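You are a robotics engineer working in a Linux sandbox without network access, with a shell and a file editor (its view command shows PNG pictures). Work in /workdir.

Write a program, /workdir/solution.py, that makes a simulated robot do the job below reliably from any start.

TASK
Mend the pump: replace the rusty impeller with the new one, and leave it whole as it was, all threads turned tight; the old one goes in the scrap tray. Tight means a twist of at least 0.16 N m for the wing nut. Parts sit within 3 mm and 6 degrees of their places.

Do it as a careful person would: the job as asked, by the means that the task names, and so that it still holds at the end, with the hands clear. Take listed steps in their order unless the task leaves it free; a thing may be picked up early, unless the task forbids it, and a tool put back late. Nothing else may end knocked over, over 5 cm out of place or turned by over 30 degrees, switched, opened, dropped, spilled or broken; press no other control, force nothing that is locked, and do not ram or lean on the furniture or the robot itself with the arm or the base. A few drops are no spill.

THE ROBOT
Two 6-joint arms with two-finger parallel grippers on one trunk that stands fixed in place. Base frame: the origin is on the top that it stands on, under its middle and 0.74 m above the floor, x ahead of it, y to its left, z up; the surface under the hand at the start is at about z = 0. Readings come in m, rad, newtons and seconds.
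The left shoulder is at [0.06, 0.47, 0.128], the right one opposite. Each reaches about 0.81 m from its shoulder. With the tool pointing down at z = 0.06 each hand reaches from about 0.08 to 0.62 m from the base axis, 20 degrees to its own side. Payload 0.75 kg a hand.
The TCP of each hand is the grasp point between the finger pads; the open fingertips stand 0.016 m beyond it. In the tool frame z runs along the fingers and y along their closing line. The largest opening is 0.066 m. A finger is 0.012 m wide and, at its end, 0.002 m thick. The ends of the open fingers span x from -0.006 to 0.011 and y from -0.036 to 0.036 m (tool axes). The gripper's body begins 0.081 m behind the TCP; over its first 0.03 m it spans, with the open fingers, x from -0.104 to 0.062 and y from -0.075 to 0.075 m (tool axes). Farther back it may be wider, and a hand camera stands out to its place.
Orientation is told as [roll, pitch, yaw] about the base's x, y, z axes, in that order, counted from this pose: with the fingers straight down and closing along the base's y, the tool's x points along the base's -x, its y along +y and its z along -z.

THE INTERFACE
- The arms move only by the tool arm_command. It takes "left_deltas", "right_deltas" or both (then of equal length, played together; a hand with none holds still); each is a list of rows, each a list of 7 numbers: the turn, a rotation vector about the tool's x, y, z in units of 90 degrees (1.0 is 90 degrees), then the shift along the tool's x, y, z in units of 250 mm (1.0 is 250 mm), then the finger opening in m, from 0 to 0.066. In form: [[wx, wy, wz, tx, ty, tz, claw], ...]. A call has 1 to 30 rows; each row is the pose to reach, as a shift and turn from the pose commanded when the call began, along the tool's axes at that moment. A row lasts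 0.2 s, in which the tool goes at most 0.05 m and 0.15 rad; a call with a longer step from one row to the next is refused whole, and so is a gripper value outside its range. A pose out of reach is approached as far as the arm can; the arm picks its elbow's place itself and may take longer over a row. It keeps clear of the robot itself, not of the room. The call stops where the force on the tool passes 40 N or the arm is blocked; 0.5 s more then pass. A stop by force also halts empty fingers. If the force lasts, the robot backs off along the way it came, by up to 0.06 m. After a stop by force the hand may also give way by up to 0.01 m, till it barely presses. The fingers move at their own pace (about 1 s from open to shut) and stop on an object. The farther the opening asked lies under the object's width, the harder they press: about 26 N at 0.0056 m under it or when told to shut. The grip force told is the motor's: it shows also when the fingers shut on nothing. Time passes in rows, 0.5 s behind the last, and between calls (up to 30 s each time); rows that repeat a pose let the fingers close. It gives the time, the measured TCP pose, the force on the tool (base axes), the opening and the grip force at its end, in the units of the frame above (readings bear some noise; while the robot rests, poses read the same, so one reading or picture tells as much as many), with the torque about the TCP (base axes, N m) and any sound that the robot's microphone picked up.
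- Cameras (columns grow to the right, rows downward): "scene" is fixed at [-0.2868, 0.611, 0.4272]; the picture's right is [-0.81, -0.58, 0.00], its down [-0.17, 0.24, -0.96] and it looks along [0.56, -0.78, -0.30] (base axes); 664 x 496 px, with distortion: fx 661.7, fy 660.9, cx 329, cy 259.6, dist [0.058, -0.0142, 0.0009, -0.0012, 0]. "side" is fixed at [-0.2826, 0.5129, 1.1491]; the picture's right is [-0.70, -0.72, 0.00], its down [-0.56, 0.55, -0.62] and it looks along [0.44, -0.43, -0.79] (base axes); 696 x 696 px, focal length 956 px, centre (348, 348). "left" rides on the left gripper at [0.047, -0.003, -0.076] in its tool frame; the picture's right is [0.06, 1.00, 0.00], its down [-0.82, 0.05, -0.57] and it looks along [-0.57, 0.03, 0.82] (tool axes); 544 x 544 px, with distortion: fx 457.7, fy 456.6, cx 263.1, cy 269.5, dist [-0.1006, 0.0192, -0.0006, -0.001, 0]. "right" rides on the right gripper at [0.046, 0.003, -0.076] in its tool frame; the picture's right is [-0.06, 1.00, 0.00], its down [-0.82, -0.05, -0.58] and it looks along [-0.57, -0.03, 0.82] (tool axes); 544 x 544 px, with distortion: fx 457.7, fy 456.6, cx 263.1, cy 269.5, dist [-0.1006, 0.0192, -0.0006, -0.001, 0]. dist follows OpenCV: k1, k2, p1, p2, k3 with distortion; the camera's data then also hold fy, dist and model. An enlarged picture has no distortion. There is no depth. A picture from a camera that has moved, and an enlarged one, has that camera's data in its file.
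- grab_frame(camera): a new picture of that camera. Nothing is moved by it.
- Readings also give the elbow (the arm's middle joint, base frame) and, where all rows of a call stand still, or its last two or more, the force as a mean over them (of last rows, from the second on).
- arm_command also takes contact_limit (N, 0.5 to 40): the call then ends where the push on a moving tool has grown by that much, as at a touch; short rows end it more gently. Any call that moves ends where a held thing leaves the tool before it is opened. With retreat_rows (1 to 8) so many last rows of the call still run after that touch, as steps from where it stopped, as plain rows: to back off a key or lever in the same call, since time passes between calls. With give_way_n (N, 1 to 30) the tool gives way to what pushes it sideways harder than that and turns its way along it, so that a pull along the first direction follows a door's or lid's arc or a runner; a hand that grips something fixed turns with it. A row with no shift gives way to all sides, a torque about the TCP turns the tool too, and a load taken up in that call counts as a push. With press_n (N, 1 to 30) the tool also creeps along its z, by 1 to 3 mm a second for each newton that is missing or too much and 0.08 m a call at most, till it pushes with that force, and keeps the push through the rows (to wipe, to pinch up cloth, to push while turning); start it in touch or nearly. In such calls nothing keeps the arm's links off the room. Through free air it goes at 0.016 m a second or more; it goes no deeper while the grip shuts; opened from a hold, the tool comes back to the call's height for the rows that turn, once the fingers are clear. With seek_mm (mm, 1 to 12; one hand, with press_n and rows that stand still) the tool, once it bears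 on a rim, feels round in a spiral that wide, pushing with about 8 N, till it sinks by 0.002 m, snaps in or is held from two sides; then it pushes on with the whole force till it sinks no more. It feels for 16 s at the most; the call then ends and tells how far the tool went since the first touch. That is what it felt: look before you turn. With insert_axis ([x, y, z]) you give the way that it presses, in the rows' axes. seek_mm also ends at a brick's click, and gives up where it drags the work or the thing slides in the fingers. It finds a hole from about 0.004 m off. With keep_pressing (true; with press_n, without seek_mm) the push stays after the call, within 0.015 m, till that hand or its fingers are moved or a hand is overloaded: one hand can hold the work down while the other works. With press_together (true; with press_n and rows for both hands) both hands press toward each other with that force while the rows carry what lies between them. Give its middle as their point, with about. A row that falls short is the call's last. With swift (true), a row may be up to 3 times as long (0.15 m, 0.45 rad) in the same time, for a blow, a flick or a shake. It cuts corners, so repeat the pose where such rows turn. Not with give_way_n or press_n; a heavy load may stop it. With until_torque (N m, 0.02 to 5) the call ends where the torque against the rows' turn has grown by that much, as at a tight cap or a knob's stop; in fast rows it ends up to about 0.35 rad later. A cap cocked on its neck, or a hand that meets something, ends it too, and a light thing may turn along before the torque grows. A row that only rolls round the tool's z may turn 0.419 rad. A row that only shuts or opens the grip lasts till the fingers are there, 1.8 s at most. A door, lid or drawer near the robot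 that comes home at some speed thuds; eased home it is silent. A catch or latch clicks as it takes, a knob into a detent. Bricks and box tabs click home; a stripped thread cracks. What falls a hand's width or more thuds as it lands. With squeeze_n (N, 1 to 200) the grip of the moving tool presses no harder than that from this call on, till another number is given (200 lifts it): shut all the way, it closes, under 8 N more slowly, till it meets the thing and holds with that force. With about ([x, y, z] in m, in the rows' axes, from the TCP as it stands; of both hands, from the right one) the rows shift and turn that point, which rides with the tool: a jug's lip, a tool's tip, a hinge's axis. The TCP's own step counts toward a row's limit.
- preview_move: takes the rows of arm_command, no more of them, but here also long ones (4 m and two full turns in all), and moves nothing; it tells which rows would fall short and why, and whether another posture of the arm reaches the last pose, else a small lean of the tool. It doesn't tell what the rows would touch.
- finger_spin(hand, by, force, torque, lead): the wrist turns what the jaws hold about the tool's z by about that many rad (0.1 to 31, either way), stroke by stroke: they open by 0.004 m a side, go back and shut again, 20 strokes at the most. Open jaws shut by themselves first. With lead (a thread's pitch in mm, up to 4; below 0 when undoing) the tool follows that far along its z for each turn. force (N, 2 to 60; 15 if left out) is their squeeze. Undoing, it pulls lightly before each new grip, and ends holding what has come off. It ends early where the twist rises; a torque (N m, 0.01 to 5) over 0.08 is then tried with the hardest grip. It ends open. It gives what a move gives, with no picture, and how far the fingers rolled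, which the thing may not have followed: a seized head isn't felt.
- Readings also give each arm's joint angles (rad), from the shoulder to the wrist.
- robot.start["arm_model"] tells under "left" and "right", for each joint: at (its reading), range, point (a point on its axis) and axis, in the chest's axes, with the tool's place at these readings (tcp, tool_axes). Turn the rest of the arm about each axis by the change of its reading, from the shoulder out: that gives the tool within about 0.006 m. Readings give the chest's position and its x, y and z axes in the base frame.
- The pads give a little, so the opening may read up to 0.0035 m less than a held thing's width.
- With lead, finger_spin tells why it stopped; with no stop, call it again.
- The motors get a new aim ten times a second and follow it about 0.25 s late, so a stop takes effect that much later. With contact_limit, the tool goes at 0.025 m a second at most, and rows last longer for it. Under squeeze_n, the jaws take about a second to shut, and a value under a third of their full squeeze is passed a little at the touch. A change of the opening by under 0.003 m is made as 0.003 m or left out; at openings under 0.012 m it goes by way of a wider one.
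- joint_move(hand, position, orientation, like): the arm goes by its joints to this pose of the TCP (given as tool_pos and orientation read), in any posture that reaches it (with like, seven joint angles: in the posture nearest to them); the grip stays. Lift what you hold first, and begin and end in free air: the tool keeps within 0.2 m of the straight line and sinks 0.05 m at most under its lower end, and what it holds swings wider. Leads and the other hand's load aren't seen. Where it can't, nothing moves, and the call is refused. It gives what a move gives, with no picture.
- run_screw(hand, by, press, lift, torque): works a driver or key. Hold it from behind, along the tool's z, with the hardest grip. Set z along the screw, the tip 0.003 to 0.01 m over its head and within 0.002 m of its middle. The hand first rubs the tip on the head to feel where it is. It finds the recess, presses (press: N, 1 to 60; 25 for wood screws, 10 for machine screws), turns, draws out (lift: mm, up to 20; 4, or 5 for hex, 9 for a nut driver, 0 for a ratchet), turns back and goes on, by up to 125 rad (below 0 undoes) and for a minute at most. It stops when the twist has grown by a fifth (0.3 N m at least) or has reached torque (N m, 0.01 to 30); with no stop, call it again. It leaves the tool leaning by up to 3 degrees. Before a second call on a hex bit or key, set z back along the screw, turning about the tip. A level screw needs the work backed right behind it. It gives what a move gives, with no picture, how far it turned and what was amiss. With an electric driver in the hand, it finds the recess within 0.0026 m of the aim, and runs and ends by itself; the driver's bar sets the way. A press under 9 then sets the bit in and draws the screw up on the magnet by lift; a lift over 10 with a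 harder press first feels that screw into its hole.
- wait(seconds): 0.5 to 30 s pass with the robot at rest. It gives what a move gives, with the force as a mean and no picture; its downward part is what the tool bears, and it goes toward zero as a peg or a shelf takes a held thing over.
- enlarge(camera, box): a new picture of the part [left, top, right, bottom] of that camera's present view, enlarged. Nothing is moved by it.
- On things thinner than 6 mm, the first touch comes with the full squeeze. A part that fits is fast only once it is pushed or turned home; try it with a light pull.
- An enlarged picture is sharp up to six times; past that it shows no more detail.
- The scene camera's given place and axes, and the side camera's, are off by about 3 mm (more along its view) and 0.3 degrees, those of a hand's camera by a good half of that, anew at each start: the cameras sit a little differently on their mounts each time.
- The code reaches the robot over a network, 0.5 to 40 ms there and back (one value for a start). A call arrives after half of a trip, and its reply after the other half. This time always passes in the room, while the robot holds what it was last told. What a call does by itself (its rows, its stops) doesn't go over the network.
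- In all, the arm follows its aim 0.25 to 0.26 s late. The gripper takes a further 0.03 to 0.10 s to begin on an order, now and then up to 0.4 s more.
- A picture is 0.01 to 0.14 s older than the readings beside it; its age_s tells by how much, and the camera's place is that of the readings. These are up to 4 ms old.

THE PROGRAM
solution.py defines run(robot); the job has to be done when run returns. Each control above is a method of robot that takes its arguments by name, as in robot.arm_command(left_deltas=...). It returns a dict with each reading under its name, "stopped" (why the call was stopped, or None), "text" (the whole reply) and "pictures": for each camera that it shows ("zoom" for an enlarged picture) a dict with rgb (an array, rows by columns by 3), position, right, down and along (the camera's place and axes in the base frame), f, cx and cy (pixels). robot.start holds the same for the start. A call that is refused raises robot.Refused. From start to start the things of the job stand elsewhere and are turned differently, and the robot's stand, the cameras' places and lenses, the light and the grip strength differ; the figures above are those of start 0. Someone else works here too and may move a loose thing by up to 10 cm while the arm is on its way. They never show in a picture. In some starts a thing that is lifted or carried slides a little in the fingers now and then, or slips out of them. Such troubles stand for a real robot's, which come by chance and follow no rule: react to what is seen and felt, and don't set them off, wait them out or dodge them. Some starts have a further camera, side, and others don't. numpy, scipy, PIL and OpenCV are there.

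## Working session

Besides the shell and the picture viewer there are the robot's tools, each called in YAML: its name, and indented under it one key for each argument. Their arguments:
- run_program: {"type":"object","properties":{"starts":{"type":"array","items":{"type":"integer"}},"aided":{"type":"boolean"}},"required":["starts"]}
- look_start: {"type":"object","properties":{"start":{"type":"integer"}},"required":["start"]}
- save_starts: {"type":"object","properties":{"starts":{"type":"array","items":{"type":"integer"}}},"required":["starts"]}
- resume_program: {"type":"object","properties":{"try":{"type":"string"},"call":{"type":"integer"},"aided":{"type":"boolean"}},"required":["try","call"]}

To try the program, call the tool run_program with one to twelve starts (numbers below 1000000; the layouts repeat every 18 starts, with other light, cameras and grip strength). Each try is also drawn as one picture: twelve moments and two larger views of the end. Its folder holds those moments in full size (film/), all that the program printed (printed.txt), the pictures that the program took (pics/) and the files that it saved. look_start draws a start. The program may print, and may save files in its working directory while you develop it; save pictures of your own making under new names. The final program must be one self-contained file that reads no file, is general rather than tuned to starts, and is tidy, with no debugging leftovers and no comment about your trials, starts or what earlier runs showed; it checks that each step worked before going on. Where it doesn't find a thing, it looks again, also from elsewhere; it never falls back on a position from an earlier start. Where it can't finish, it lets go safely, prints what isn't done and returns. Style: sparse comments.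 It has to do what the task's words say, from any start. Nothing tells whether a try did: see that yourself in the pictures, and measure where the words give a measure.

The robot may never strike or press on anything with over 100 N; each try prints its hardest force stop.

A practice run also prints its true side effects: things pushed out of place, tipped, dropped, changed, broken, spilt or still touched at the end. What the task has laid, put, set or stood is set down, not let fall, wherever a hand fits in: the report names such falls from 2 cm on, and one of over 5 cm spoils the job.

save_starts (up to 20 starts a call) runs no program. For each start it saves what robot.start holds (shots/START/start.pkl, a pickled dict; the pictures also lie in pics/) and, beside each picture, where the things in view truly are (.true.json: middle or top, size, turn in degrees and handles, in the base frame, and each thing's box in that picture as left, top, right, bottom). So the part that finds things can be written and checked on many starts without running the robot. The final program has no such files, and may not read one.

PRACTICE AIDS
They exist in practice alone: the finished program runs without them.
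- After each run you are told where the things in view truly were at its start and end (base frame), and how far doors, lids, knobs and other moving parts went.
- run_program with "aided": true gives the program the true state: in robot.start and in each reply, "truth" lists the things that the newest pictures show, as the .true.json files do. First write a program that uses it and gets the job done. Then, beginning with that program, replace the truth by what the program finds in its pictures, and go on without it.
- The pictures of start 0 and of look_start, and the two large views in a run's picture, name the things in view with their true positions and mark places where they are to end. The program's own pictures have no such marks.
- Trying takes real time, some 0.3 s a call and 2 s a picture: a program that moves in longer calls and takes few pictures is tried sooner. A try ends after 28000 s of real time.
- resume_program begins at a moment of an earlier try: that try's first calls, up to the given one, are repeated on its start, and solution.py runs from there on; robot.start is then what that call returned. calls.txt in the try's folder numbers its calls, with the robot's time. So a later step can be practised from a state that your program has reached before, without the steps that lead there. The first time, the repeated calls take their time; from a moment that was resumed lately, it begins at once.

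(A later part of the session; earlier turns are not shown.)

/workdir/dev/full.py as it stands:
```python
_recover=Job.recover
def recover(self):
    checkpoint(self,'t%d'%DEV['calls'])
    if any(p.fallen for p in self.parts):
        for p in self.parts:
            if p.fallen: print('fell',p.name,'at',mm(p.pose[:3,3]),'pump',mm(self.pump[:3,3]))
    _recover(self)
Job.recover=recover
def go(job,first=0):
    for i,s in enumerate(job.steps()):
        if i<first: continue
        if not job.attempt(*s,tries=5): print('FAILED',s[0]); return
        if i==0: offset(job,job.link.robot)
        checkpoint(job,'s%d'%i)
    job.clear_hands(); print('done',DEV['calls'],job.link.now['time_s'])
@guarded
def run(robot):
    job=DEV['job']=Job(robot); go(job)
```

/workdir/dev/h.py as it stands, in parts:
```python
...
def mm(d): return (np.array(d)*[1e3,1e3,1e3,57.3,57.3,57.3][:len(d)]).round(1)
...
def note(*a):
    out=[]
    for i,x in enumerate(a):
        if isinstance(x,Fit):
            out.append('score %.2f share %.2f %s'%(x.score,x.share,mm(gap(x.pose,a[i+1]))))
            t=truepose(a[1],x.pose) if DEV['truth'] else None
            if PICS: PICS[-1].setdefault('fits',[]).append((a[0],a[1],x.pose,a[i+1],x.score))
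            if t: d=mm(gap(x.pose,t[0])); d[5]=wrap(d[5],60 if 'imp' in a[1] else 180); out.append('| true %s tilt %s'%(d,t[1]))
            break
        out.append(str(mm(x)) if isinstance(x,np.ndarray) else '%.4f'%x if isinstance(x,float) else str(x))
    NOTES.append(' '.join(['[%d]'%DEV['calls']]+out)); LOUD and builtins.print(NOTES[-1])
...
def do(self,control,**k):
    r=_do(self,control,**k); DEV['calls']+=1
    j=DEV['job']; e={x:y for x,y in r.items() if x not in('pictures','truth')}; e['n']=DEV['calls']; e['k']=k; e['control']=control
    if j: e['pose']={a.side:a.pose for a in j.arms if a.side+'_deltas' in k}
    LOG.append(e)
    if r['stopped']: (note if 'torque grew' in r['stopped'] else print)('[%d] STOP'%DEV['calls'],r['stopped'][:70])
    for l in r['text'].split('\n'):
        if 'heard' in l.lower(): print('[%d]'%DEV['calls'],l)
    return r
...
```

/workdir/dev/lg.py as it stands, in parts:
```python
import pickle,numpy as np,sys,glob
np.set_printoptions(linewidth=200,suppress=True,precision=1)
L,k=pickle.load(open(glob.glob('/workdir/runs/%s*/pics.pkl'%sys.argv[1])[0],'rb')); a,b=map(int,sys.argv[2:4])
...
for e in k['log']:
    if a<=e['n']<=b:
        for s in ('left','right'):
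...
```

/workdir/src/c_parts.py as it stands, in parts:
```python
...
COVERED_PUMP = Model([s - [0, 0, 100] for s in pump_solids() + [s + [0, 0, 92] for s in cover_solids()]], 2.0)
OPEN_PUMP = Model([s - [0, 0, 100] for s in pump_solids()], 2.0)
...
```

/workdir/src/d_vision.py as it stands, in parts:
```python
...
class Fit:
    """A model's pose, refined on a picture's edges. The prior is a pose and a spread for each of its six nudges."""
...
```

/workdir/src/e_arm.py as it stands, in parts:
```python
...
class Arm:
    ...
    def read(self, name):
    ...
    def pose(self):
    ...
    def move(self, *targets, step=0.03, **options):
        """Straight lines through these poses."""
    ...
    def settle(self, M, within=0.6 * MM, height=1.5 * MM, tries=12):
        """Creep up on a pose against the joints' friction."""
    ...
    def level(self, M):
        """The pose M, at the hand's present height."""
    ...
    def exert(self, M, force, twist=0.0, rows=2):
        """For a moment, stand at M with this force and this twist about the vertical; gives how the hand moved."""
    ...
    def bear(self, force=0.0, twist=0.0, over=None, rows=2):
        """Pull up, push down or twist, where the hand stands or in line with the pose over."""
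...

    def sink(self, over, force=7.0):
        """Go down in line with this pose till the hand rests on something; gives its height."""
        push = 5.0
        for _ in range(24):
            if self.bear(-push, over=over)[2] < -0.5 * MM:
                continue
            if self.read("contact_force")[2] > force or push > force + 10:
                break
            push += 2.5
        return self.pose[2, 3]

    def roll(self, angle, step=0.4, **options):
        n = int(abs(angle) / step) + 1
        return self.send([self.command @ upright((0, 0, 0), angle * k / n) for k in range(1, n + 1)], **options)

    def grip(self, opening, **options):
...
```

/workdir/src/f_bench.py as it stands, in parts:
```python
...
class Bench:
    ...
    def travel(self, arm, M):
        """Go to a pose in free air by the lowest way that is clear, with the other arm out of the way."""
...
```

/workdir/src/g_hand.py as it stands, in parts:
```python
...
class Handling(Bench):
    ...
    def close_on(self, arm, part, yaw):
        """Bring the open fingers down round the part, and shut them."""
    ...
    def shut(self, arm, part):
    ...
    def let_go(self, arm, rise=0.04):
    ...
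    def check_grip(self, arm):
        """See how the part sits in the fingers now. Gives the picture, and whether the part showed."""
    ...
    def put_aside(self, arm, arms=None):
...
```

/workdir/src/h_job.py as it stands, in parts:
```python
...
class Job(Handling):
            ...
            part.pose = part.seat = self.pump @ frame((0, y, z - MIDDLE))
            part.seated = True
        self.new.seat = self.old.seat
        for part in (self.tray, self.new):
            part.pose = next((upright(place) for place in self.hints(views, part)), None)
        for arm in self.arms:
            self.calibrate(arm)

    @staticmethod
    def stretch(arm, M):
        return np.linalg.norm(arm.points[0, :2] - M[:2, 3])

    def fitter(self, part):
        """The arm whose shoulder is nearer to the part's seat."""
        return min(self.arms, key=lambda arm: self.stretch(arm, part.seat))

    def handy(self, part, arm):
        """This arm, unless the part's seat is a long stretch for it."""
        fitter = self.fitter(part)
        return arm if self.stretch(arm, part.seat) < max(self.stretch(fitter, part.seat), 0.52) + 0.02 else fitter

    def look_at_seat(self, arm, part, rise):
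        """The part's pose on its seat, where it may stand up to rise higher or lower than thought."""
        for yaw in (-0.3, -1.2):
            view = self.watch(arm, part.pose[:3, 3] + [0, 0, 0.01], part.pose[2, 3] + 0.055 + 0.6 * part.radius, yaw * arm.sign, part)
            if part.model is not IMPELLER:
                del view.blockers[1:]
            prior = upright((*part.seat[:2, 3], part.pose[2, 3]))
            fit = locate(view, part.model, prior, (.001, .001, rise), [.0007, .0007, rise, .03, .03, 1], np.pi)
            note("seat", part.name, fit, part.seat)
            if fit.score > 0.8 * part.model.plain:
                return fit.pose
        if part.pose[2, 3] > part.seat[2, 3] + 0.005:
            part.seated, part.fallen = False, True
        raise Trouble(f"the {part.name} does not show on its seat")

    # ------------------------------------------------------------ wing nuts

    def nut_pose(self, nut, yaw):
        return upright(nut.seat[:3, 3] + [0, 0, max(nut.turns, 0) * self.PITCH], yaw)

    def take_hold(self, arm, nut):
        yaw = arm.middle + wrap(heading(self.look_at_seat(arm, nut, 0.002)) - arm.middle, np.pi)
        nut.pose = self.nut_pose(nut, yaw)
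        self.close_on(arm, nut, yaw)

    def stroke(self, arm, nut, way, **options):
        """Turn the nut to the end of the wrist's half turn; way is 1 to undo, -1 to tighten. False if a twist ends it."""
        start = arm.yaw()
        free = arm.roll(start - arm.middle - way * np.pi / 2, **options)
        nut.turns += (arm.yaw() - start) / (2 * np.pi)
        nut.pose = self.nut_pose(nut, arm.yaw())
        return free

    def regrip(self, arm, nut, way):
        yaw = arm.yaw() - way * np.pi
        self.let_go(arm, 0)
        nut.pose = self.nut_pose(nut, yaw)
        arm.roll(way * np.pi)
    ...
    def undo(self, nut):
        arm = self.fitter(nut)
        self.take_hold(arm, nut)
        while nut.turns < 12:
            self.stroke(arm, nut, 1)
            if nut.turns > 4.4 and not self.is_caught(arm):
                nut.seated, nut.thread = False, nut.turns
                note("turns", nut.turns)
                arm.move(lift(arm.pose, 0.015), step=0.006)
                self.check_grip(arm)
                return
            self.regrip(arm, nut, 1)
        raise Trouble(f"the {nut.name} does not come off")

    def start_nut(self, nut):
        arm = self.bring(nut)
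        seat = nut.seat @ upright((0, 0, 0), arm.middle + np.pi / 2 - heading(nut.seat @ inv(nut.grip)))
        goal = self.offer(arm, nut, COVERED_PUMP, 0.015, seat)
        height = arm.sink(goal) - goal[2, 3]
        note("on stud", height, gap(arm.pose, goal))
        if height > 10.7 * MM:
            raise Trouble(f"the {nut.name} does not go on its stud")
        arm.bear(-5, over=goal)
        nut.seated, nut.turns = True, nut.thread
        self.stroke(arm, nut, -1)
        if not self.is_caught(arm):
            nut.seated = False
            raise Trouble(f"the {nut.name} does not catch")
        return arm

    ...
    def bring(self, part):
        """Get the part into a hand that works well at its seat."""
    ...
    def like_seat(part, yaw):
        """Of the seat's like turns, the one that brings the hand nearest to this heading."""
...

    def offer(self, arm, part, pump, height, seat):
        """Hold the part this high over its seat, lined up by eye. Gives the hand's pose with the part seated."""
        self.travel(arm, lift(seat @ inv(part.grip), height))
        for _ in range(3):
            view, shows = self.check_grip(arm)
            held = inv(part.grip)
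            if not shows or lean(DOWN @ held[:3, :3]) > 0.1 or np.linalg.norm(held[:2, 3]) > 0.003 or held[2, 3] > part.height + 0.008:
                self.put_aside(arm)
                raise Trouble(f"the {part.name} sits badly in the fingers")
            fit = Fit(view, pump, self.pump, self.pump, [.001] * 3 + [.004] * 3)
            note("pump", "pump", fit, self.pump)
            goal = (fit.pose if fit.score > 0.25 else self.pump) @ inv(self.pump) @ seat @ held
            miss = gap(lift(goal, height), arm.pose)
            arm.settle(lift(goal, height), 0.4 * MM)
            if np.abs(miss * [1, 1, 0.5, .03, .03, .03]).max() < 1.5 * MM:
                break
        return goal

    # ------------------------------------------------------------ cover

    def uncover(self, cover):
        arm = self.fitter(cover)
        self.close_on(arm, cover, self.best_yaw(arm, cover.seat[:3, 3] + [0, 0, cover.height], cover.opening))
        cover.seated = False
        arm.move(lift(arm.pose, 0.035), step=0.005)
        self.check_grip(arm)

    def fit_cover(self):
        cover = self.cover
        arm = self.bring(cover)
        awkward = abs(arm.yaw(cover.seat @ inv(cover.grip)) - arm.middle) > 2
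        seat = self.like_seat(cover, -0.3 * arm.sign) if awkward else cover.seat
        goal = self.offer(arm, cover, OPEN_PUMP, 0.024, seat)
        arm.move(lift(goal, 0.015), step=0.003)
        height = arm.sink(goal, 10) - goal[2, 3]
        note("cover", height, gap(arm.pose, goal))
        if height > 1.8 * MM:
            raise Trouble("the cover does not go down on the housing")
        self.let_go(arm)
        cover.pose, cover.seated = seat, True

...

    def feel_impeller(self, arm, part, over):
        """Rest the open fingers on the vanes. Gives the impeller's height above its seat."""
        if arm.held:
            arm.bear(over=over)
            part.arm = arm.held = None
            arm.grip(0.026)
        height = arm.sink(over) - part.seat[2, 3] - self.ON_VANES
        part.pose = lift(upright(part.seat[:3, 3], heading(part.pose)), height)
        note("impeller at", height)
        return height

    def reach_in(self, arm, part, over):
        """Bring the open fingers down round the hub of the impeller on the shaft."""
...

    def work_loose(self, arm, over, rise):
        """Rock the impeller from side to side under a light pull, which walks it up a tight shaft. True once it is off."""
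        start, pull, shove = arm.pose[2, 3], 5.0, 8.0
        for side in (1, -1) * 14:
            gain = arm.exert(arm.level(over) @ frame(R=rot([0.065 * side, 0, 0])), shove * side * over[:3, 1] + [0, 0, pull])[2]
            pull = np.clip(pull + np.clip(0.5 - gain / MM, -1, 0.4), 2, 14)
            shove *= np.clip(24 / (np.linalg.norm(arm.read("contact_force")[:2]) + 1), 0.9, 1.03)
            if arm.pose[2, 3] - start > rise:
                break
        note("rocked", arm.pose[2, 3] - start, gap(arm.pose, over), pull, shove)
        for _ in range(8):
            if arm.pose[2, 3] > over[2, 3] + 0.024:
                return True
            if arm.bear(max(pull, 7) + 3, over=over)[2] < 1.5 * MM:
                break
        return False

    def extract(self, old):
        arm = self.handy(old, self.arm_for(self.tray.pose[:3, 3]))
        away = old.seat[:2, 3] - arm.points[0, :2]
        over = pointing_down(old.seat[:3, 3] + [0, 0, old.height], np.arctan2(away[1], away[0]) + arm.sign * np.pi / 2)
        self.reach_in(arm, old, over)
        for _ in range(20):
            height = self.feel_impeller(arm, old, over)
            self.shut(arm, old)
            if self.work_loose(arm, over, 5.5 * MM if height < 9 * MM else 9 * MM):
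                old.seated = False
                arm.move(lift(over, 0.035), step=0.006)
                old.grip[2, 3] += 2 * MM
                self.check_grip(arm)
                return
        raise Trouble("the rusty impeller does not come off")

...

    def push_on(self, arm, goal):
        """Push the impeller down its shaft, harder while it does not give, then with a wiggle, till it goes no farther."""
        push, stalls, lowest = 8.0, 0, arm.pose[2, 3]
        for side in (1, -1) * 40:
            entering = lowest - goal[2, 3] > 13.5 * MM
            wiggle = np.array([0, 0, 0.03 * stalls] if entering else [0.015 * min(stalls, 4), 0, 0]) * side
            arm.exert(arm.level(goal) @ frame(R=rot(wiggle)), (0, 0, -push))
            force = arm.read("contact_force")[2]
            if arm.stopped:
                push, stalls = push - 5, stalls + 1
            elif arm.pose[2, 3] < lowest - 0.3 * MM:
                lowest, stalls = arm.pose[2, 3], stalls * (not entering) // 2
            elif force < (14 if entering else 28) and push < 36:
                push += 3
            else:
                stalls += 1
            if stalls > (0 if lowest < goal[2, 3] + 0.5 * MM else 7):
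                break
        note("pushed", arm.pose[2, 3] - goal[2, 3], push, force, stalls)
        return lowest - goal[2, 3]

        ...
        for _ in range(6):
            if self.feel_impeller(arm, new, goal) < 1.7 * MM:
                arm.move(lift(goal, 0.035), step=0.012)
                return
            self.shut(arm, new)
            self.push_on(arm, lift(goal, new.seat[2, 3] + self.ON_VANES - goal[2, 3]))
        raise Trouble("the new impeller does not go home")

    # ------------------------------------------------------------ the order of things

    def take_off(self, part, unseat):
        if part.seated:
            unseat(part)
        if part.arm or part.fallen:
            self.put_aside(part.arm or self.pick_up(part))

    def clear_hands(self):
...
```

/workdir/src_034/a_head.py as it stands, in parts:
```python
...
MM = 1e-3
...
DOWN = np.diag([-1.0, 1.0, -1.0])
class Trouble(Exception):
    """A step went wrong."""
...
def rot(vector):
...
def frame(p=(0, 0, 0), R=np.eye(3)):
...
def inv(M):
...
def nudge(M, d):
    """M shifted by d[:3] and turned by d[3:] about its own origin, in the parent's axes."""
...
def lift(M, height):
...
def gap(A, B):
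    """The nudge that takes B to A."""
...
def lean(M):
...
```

```bash
cd /workdir; python3 dev/lg.py 035_start11 340 404 | cut -c1-125; python3 dev/lg.py 035_start10 583 606 | cut -c1-125
```

```text
340 r 2 d [ 1.8 -0.4  4.4] [ 0.5  0.5 -0. ] at [206.9  -6.8 127.9] yaw -5.9 F [0.2, -2.0, 10.6] Tz 0.0 w 17.1 
341 r 2 d [ 1.7 -0.4  4.4] [ 0.5  0.5 -0. ] at [204.5  -6.4 126.5] yaw -6.0 F [-0.6, -0.3, 12.4] Tz 0.01 w 17.1 
342 r 2 d [0.1 0.1 1.4] [-0. -0. -0.] at [203.8  -6.  126.1] yaw -6.0 F [-0.2, -1.5, 12.9] Tz 0.02 w 17.1 
343 r 2 d [0.  0.  0.5] [-0. -0. -0.] at [203.7  -5.9 126. ] yaw -6.0 F [-0.9, -1.3, 12.6] Tz -0.02 w 17.1 
344 r 2 d [ 1.7 -0.5  4.5] [ 0.5  0.5 -0. ] at [200.9  -6.  123.3] yaw -6.0 F [-1.2, 0.4, 15.4] Tz -0.06 w 17.1 
345 r 2 d [0.2 0.1 2.7] [-0. -0. -0.] at [199.9  -6.1 122.3] yaw -5.8 F [-1.2, 0.5, 18.3] Tz 0.0 w 17.1 
346 r 2 d [0.1 0.  1. ] [-0. -0. -0.] at [199.9  -6.1 122.3] yaw -5.8 F [-0.4, 0.4, 18.2] Tz -0.07 w 17.1 
347 r 2 d [ 1.7 -0.5  4.4] [ 0.5  0.5 -0. ] at [199.9  -6.3 122.3] yaw -5.9 F [-0.1, 0.6, 22.7] Tz 0.05 w 17.1 
348 r 2 d [ 1.7 -0.5  4.4] [ 0.5  0.5 -0. ] at [200.   -6.4 122.3] yaw -6.2 F [-1.6, -5.2, 20.8] Tz 0.0 w 17.1 
349 r 2 d [ 1.6 -0.5  4.5] [0.5 0.5 0. ] at [200.2  -6.5 122.3] yaw -6.4 F [-1.0, -5.5, 23.8] Tz -0.13 w 17.1 
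350 r 2 d [ 1.6 -0.5  4.4] [0.5 0.5 0. ] at [200.2  -6.5 122.1] yaw -6.5 F [-1.5, -5.8, 27.3] Tz -0.03 w 17.1 
351 r 2 d [ 1.6 -0.5  4.6] [0.5 0.5 0. ] at [200.3  -6.5 122. ] yaw -6.7 F [0.2, -3.7, 32.8] Tz 0.01 w 17.1 
352 r 2 d [-0.2 -0.8  0.4] [-0.7 -0.1 -0. ] at [200.2  -6.6 121.8] yaw -6.8 F [1.4, 1.6, 37.5] Tz -0.07 w 17.1 
353 r 2 d [ 0.2  0.8 -0.1] [0.7 0.1 0. ] at [200.2  -6.5 121.8] yaw -6.8 F [-0.2, -4.8, 29.5] Tz -0.04 w 17.1 
354 r 2 d [-0.2 -0.8  0.3] [-0.7 -0.1 -0. ] at [197.6  -6.4 118.2] yaw -6.7 F [0.5, 0.2, 29.6] Tz -0.03 w 17.5 
355 r 2 d [0.3 0.8 3.3] [0.7 0.1 0. ] at [197.6  -6.4 118. ] yaw -6.7 F [-0.3, -1.3, 32.4] Tz -0.08 w 17.1 
356 r 2 d [-0.2 -0.8  0.5] [-0.7 -0.1 -0. ] at [197.3  -5.9 117.7] yaw -6.7 F [0.1, 2.1, 35.9] Tz -0.06 w 17.1 
357 r 2 d [ 0.2  0.8 -0. ] [0.7 0.1 0. ] at [197.3  -5.8 117.7] yaw -6.7 F [-2.3, -8.1, 27.4] Tz -0.07 w 17.1 
358 r 2 d [ 1.6 -0.6  4.4] [0.5 0.5 0. ] at [197.3  -5.9 117.7] yaw -6.9 F [0.1, -6.3, 32.7] Tz 0.01 w 17.1 
359 r 2 d [ 0.3  0.8 -0.3] [0.7 0.1 0. ] at [197.3  -5.6 117.7] yaw -6.9 F [-1.7, -9.9, 30.8] Tz -0.07 w 17.1 
360 r 2 d [-0.8 -2.5  1. ] [-2.  -0.3 -0.1] at [196.6  -5.8 116.7] yaw -7.0 F [-0.7, -1.8, -0.9] Tz 0.05 w 17.5 {'stopped in 
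361 joint_move
362 r 3 d [ 3.  -6.5 42.5] [ 8.6  0.8 -0.5] at [197.2  -5.1 116.8] yaw -6.6 F [-1.7, -6.4, 25.2] Tz -0.1 w 17.5 
363 r 2 d [-0.8 -2.8  1.2] [-2.7 -0.3 -0.1] at [197.1  -5.7 116.6] yaw -6.7 F [1.7, 2.5, 33.9] Tz -0.05 w 17.5 
364 r 2 d [ 0.6  2.2 -0.6] [2.  0.2 0.1] at [197.1  -5.3 116.6] yaw -6.5 F [-2.2, -7.4, 25.5] Tz 0.06 w 17.5 
365 r 2 d [ 0.7 -3.5  5.6] [-2.2  0.1 -0.1] at [196.9  -6.  116.5] yaw -6.7 F [1.2, 1.3, 38.8] Tz -0.07 w 17.5 
366 r 2 d [ 1.2  4.  -1.2] [3.3 0.4 0.2] at [196.8  -5.6 115.9] yaw -6.4 F [-2.6, -11.2, 30.0] Tz 0.03 w 17.1 
367 r 2 d [-0.9 -3.1  1.8] [-2.7 -0.3 -0.1] at [196.4  -6.4 115.5] yaw -6.7 F [0.4, 0.1, 39.2] Tz -0.11 w 17.1 
368 r 2 d [0.2 0.8 0. ] [0.7 0.1 0. ] at [196.5  -6.3 115.5] yaw -6.6 F [-2.0, -10.0, 29.4] Tz 0.02 w 17.1 
369 r 2 d [-0.2 -0.8  0.3] [-0.7 -0.1 -0. ] at [196.4  -6.4 115.6] yaw -6.7 F [1.4, 2.0, 39.2] Tz -0.03 w 17.1 
370 r 2 d [ 0.7  2.4 -0.9] [2.  0.3 0.1] at [196.5  -6.2 115.3] yaw -6.7 F [-1.9, -10.1, 29.0] Tz 0.05 w 17.1 
371 r 2 d [-1.2 -3.9  1.8] [-3.3 -0.4 -0.2] at [196.5  -7.2 115.4] yaw -6.8 F [0.9, 1.0, 39.4] Tz -0.08 w 17.1 
372 r 2 d [ 1.6  5.6 -1.9] [4.6 0.6 0.2] at [196.5  -6.4 114.5] yaw -6.2 F [-2.4, -13.4, 30.7] Tz 0.05 w 17.1 
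373 r 2 d [-1.4 -4.6  2.7] [-4.  -0.5 -0.2] at [196.2  -7.9 114.9] yaw -6.7 F [0.1, -0.8, 40.2] Tz -0.02 w 17.1 
374 r 2 d [ 1.2  4.  -1.6] [3.3 0.4 0.2] at [196.3  -7.  114.5] yaw -6.3 F [-3.7, -13.8, 28.9] Tz 0.04 w 17.1 
375 r 2 d [-1.7 -5.4  2.7] [-4.6 -0.6 -0.2] at [195.6  -8.7 114.5] yaw -6.9 F [-0.6, -0.9, 40.1] Tz -0.08 w 17.1 
376 r 2 d [ 1.8  6.4 -2. ] [5.3 0.7 0.3] at [195.6  -7.4 113.6] yaw -6.2 F [-3.7, -13.6, 29.2] Tz 0.04 w 16.7 
377 r 2 d [-1.4 -4.6  2.7] [-4.  -0.5 -0.2] at [195.2  -8.4 113.4] yaw -6.6 F [-0.8, -1.9, 40.0] Tz -0.08 w 16.7 
378 r 2 d [ 1.2  4.  -1.1] [3.3 0.4 0.2] at [195.   -7.7 113.1] yaw -6.1 F [-2.7, -14.0, 29.7] Tz 0.08 w 16.7 
379 r 2 d [-0.9 -3.1  1.5] [-2.7 -0.3 -0.1] at [194.5  -7.9 112.4] yaw -6.3 F [0.7, 0.7, 0.0] Tz 0.06 w 16.7 {'stopped in row
380 joint_move
381 r 2 d [ 0.1 -3.5 40. ] [5.8 0.4 0. ] at [194.4  -7.3 112.7] yaw -6.1 F [-5.1, -14.1, 25.7] Tz 0.01 w 16.3 
382 r 2 d [-0.6 -2.   0.6] [-2.1 -0.2 -0.1] at [194.2  -7.8 112.6] yaw -6.2 F [-1.9, -2.5, 32.4] Tz -0.01 w 16.3 
383 r 2 d [ 0.6  2.  -0.7] [2.1 0.2 0.1] at [194.1  -7.2 112.5] yaw -6.1 F [-3.9, -13.1, 25.7] Tz 0.03 w 16.3 
384 r 2 d [ 0.8 -3.3  5.7] [-2.2  0.2 -0.1] at [194.   -8.1 112.5] yaw -6.3 F [-0.5, 0.2, 36.7] Tz -0.07 w 16.3 
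385 r 2 d [ 1.1  3.7 -1.3] [3.4 0.4 0.2] at [194.   -6.9 112.6] yaw -6.3 F [-3.6, -12.6, 27.7] Tz 0.0 w 16.0 
386 r 2 d [ 0.2 -5.1  6.2] [-3.5 -0.  -0.2] at [193.5  -7.7 112.4] yaw -6.4 F [-1.7, -5.0, -3.4] Tz 0.05 w 16.0 {'stopped in 
387 joint_move
388 r 2 d [-0.2 -3.2 40.6] [8.3 0.6 0.1] at [193.5  -6.6 112.4] yaw -6.3 F [-3.9, -11.5, 26.6] Tz -0.06 w 16.0 
389 r 2 d [-1.2 -4.   2.1] [-4.1 -0.4 -0.2] at [193.4  -7.9 112.3] yaw -6.2 F [-1.2, -0.9, 33.9] Tz -0.1 w 16.0 
390 r 2 d [ 1.   3.5 -1.1] [3.4 0.4 0.2] at [193.8  -6.3 112.3] yaw -6.3 F [-4.5, -12.3, 27.1] Tz -0.14 w 16.0 
391 r 2 d [ 0.3 -4.8  6.3] [-3.6 -0.  -0.2] at [193.2  -7.5 112.4] yaw -6.5 F [-0.4, -2.6, 0.1] Tz -0.01 w 16.0 {'stopped in 
392 joint_move
393 r 3 d [-1.5 -3.7 38.1] [9.1 0.6 0.1] at [193.4  -6.  112.4] yaw -6.3 F [-3.8, -12.9, 25.0] Tz -0.12 w 16.0 
394 r 2 d [ 0.  -5.8  6.7] [-5.  -0.1 -0.3] at [193.2  -8.  112.7] yaw -6.5 F [-0.5, -0.7, 35.1] Tz -0.04 w 16.0 
395 r 2 d [ 1.6  5.8 -2.1] [5.4 0.6 0.3] at [193.6  -6.  112.3] yaw -6.5 F [-3.5, -11.5, 26.5] Tz -0.17 w 16.0 
396 r 2 d [-0.2 -6.3  7.3] [-4.9 -0.2 -0.3] at [193.3  -7.7 112.7] yaw -6.6 F [0.0, 1.2, 39.7] Tz 0.0 w 16.0 
397 r 2 d [ 1.8  6.4 -2.4] [5.3 0.7 0.3] at [193.8  -6.  112.4] yaw -6.6 F [-3.1, -11.7, 29.9] Tz -0.14 w 16.0 
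398 r 2 d [-1.9 -6.2  2.8] [-5.3 -0.7 -0.3] at [193.2  -7.5 112.5] yaw -6.9 F [-1.5, 2.3, 39.7] Tz -0.08 w 16.0 
399 r 3 d [-15.8   9.4 -50.6] [-2.8 -4.8  0. ] at [192.6  -6.7 112. ] yaw -4.7 F [-7.6, -7.4, -3.0] Tz -0.02 w 16.0 
400 r 1 d [0. 0. 0.] [0. 0. 0.] at [196.   -6.6 112.6] yaw -4.9 F [-4.9, -5.1, -0.7] Tz 0.06 w 25.1 
401 r 2 d [ 3.1 -1.   7.4] [ 0.8  0.8 -0. ] at [196.   -6.5 112.7] yaw -5.0 F [-3.4, -2.1, 4.1] Tz -0.03 w 25.5 
402 r 2 d [ 1.5 -0.5  3.5] [ 0.4  0.4 -0. ] at [196.   -6.3 112.6] yaw -5.2 F [-5.0, -4.9, 4.6] Tz 0.0 w 25.8 
403 r 2 d [ 1.5 -0.5  3.8] [ 0.4  0.4 -0. ] at [195.7  -6.2 112.6] yaw -5.2 F [-3.8, -6.4, 9.0] Tz 0.0 w 25.8 
404 r 1 d [0. 0. 0.] [0. 0. 0.] at [195.3  -6.3 112.2] yaw -5.3 F [-5.2, -4.6, 8.7] Tz -0.02 w 16.7 
583 l 1 d [-1.7  0.5  0.8] [-0.5  0.2  0.1] at [259.8 101.9 135. ] yaw 44.8 F [-1.3, 1.5, 0.1] Tz 0.06 w 15.5 
584 l 1 d [-0.1 -0.2 -3.9] [ 0.6  0.3 -0.5] at [260.9 101.9 135.1] yaw 45.0 F [1.2, -4.3, 1.1] Tz 0.03 w 15.5 
586 l 2 d [0.2 0.3 2.7] [-0.5 -0.9  0.7] at [261.6 104.2 134.9] yaw 44.9 F [-1.9, 2.7, 0.0] Tz -0.03 w 15.5 
587 l 2 d [-1.2  0.8  3.1] [-0.4 -0.3  0. ] at [263.2 104.6 132.6] yaw 44.8 F [-0.5, 1.5, 1.1] Tz -0.04 w 15.5 
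588 l 2 d [-0.2 -0.   2.3] [ 0. -0. -0.] at [263.4 104.1 131.9] yaw 44.8 F [0.3, -0.1, 5.7] Tz -0.04 w 15.5 
589 l 2 d [-0.  -0.   0.7] [ 0. -0. -0.] at [263.4 104.1 131.9] yaw 44.8 F [1.2, 0.0, 6.0] Tz -0.05 w 15.5 
590 l 2 d [-1.1  0.8  2.9] [-0.4 -0.3  0. ] at [263.4 104.1 131.9] yaw 44.8 F [1.3, -1.3, 8.8] Tz -0.01 w 15.5 
591 l 5 d [  3.8  -2.  -58.7] [2.4 1.  0.5] at [262.9 105.  173.3] yaw 44.8 F [0.1, -0.4, -2.8] Tz -0.02 w 15.5 
592 l 4 d [-1.   2.1 50.5] [-1.7 -0.1 -0.8] at [261.8 102.3 137.3] yaw 44.9 F [0.2, -0.9, 1.9] Tz -0.05 w 15.5 
594 l 1 d [ 2.2  1.5 -4.5] [0.8 0.3 0.6] at [261.5 101.9 134.8] yaw 44.9 F [2.9, -4.6, 1.0] Tz 0.04 w 15.5 
595 l 1 d [ 0.8 -0.6 -1.9] [0.1 0.  0. ] at [260.4 102.3 134.6] yaw 44.8 F [2.2, -1.5, -1.1] Tz 0.02 w 15.5 
596 l 1 d [-3.4 -4.4 -2.9] [ 0.7  0.1 -0.6] at [261.3 101.8 136.4] yaw 44.7 F [-1.0, 2.8, -2.5] Tz 0.0 w 15.5 
597 l 1 d [-1.1  3.7  4.3] [-0.8 -0.  -0.1] at [260.6 101.1 135.2] yaw 44.8 F [2.2, -5.0, 0.8] Tz -0.04 w 15.5 
598 l 1 d [-0.  -1.5 -2.2] [ 0.2 -0.  -0. ] at [261.  102.9 134.9] yaw 45.0 F [-0.5, 1.4, -1.7] Tz -0.01 w 15.5 
599 l 1 d [4.6 1.1 0.7] [0.1 0.1 0.6] at [261.2 102.1 135.2] yaw 45.0 F [1.3, 0.2, -0.9] Tz -0.08 w 15.5 
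600 l 1 d [ 0.2  0.4 -0.4] [-0.1 -0.   0. ] at [260.9 101.8 135.3] yaw 45.0 F [0.4, 0.4, -1.5] Tz -0.08 w 15.5 
601 l 2 d [-4.7  0.8  5.6] [-0.9 -0.7 -0.3] at [260.5 102.7 135.5] yaw 45.0 F [-1.9, 1.3, 0.8] Tz -0.02 w 15.5 
602 l 2 d [-1.1  0.8  2.8] [-0.4 -0.3  0. ] at [261.9 103.2 134.5] yaw 44.9 F [0.5, -0.1, 1.9] Tz -0.03 w 15.5 
603 l 2 d [-0.1 -0.   1. ] [ 0. -0. -0.] at [261.8 103.9 133.1] yaw 44.9 F [0.6, -0.5, 1.2] Tz -0.04 w 15.5 
604 l 2 d [-0.1 -0.   1.4] [ 0. -0. -0.] at [261.8 103.9 132.9] yaw 44.9 F [0.0, -0.3, 2.1] Tz -0.03 w 15.5 
605 l 2 d [-1.2  0.8  3.1] [-0.4 -0.3  0. ] at [261.6 103.8 131.8] yaw 44.9 F [-0.7, -1.0, 7.1] Tz 0.03 w 15.5 
606 l 2 d [-0.1 -0.   1.1] [ 0. -0. -0.] at [261.6 103.8 131.8] yaw 44.9 F [0.1, -0.4, 8.1] Tz -0.02 w 15.5 
```

```bash
cd /workdir; python3 - <<'E'
s=open('src/e_arm.py').read()
a=s.index("    def sink(self"); b=s.index("    def roll(self")
s=s[:a]+'''    def sink(self, over):
        """Go down in line with this pose till the hand rests on something; gives its height."""
        push, limit = 5.0, 17.5
        for _ in range(30):
            if self.bear(-push, over=over)[2] < -0.5 * MM:
                limit = min(limit, push + 5)
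            elif push < limit:
                push += 2.5
            else:
                break
        return self.pose[2, 3]

'''+s[b:]
open('src/e_arm.py','w').write(s)

s=open('src/h_job.py').read()
s=s.replace('''        goal = self.offer(arm, nut, COVERED_PUMP, 0.015, seat)
        height = arm.sink(goal) - goal[2, 3]
        note("on stud", height, gap(arm.pose, goal))
        if height > 10.7 * MM:
            raise Trouble(f"the {nut.name} does not go on its stud")
        arm.bear(-5, over=goal)
''','''        goal = self.offer(arm, nut, COVERED_PUMP, seat, 0.0122)
        arm.sink(goal)
        note("on stud", gap(arm.pose, goal))
        arm.bear(-5, over=goal)
''')
a=s.index("    def offer(self"); b=s.index("    # ------------------------------------------------------------ cover")
s=s[:a]+'''    def line_up(self, arm, part, pump, seat, height):
        """Hold the part this high over its seat, by eye. Gives the hand's pose with the part seated."""
        self.travel(arm, lift(seat @ inv(part.grip), height))
        for _ in range(3):
            view, shows = self.check_grip(arm)
            held = inv(part.grip)
            note("held", held[:3, 3], lean(DOWN @ held[:3, :3]))
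            if not shows or lean(DOWN @ held[:3, :3]) > 0.1 or np.linalg.norm(held[:2, 3]) > 0.0035 or held[2, 3] > part.height + 0.008:
                self.put_aside(arm)
                raise Trouble(f"the {part.name} sits badly in the fingers")
            fit = Fit(view, pump, self.pump, self.pump, [.001] * 3 + [.004] * 3)
            note("pump", "pump", fit, self.pump)
            goal = (fit.pose if fit.score > 0.25 else self.pump) @ inv(self.pump) @ seat @ held
            miss = gap(lift(goal, height), arm.pose)
            arm.settle(lift(goal, height), 0.5 * MM, tries=8)
            if np.abs(miss * [1, 1, 0.5, .03, .03, .03]).max() < 1.5 * MM:
                break
        return goal

    def offer(self, arm, part, pump, seat, tip):
        """Start the part on its studs or shaft, which it meets tip above its seat; feel round if it rests on them."""
        goal = self.line_up(arm, part, pump, seat, tip + 0.0035)
        for x, y in ((0, 0), (0, 0), (1, 0), (-1, 0), (0, 1), (0, -1)):
            aim = nudge(goal, np.array([1.2 * x, 1.2 * y, tip / MM - 4, 0, 0, 0]) * MM)
            for _ in range(2):
                arm.settle(aim, 0.5 * MM, 1.5 * MM, tries=3)
                note("enter", part.name, gap(arm.pose, goal), arm.read("contact_force"))
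                if arm.pose[2, 3] < goal[2, 3] + tip - 2 * MM and np.linalg.norm(gap(arm.pose, goal)[:2]) < 2.5 * MM:
                    return goal
        raise Trouble(f"the {part.name} does not go on")

'''+s[b:]
s=s.replace('''        goal = self.offer(arm, cover, OPEN_PUMP, 0.024, seat)
        arm.move(lift(goal, 0.015), step=0.003)
        height = arm.sink(goal, 10) - goal[2, 3]
''','''        goal = self.offer(arm, cover, OPEN_PUMP, seat, 0.0183)
        arm.move(lift(goal, 0.002), step=0.004)
        height = arm.sink(goal) - goal[2, 3]
''')
a=s.index("    def feel_impeller(self"); b=s.index("    def work_loose(self")
s=s[:a]+'''    def impeller_height(self, arm, part):
        height = self.look_at_seat(arm, part, 0.008)[2, 3] - part.seat[2, 3]
        part.pose = lift(part.seat, height)
        return height

'''+s[b:]
s=s.replace('''        self.reach_in(arm, old, over)
        for _ in range(20):
            height = self.feel_impeller(arm, old, over)
            self.shut(arm, old)
''','''        height = self.impeller_height(arm, old)
        self.travel(arm, lift(over, height + 0.03))
        arm.grip(0.026)
        arm.settle(lift(over, height + 0.03), 1 * MM, 3 * MM, tries=4)
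        arm.move(lift(over, height + 0.002), step=0.008)
        for _ in range(20):
            height = arm.sink(over) - old.seat[2, 3] - self.ON_VANES
            note("impeller at", height)
            old.pose = lift(old.seat, height)
            self.shut(arm, old)
''')
s=s.replace('''                old.grip[2, 3] += 2 * MM
                self.check_grip(arm)
                return
''','''                self.check_grip(arm)
                return
            arm.bear(over=over)
            old.arm = arm.held = None
            arm.grip(0.026)
''')
s=s.replace('''                old.seated = False
                arm.move(lift(over, 0.035), step=0.006)
''','''                old.seated = False
                old.grip[2, 3] += 2 * MM
                arm.move(lift(over, 0.035), step=0.006)
''')
a=s.index("    def push_on(self"); b=s.index("    # ------------------------------------------------------------ the order")
s=s[:a]+'''    @staticmethod
    def push_on(arm, goal):
        """Push the impeller down its shaft, harder while it does not give, then with a wiggle. Gives the height it ends at."""
        push, stalls, lowest, forces = 8.0, 0, arm.pose[2, 3] - goal[2, 3], []
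        for side in (1, -1) * 30:
            entering = lowest > 13.5 * MM
            wiggle = np.array([0, 0, 0.03 * stalls] if entering else [0.015 * min(stalls, 4), 0, 0]) * side
            arm.exert(arm.level(goal) @ frame(R=rot(wiggle)), (0, 0, -push))
            forces.append(arm.read("contact_force")[2])
            off = gap(arm.pose, goal)
            if np.linalg.norm(off[:2]) > 3.5 * MM:
                return np.inf
            if arm.stopped:
                push, stalls = push - 5, stalls + 1
            elif off[2] < lowest - 0.3 * MM:
                lowest, stalls = off[2], stalls * (not entering) // 2
            elif max(forces[-2:]) < (17 if entering else 28) and push < 36:
                push += 3
            else:
                stalls += 1
            if stalls > (0 if lowest < 1.2 * MM else 7):
                break
        note("pushed", off, push, forces[-1], stalls)
        return lowest

    def fit_impeller(self):
        new, arm = self.new, self.fitter(self.new)
        if not new.seated:
            arm = self.bring(new)
            goal = self.offer(arm, new, OPEN_PUMP, self.like_seat(new, -0.3 * arm.sign), 0.0186)
            if self.push_on(arm, goal) > 11 * MM:
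                raise Trouble("the new impeller does not go down the shaft")
            new.seated = True
            self.let_go(arm)
        for _ in range(3):
            if self.impeller_height(arm, new) < 1.4 * MM:
                return
            self.close_on(arm, new, -0.3 * arm.sign)
            self.push_on(arm, new.seat @ inv(new.grip))
            self.let_go(arm)
        raise Trouble("the new impeller does not go home")

'''+s[b:]
open('src/h_job.py','w').write(s)
s=open('dev/h.py').read()
s=s.replace("str(mm(x)) if isinstance(x,np.ndarray)","str(mm(x)) if isinstance(x,np.ndarray)")
s=s.replace("if r['stopped']: (note if 'torque grew' in r['stopped'] else print)(","DEV['stops']=DEV.get('stops',0)+bool(r['stopped'])\n    if r['stopped']: (note if 'torque grew' in r['stopped'] or DEV['stops']>9 else print)(")
open('dev/h.py','w').write(s)
E
sed -i 's/tries=5/tries=4/' dev/full.py; ./mk.sh dev/h.py dev/full.py; grep -n "def extract" -A32 src/h_job.py
```

```text
244:    def extract(self, old):
245-        arm = self.handy(old, self.arm_for(self.tray.pose[:3, 3]))
246-        away = old.seat[:2, 3] - arm.points[0, :2]
247-        over = pointing_down(old.seat[:3, 3] + [0, 0, old.height], np.arctan2(away[1], away[0]) + arm.sign * np.pi / 2)
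248-        height = self.impeller_height(arm, old)
249-        self.travel(arm, lift(over, height + 0.03))
250-        arm.grip(0.026)
251-        arm.settle(lift(over, height + 0.03), 1 * MM, 3 * MM, tries=4)
252-        arm.move(lift(over, height + 0.002), step=0.008)
253-        for _ in range(20):
254-            height = arm.sink(over) - old.seat[2, 3] - self.ON_VANES
255-            note("impeller at", height)
256-            old.pose = lift(old.seat, height)
257-            self.shut(arm, old)
258-            if self.work_loose(arm, over, 5.5 * MM if height < 9 * MM else 9 * MM):
259-                old.seated = False
260-                old.grip[2, 3] += 2 * MM
261-                arm.move(lift(over, 0.035), step=0.006)
262-                self.check_grip(arm)
263-                return
264-            arm.bear(over=over)
265-            old.arm = arm.held = None
266-            arm.grip(0.026)
267-        raise Trouble("the rusty impeller does not come off")
268-
269-    def scrap(self):
270-        old, tray = self.old, self.tray
271-        if old.seated:
272-            self.extract(old)
273-        for _ in range(5):
274-            if old.arm is None:
275-                self.find(old, self.find(tray))
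276-                if self.in_tray(old.pose[:3, 3]):
```

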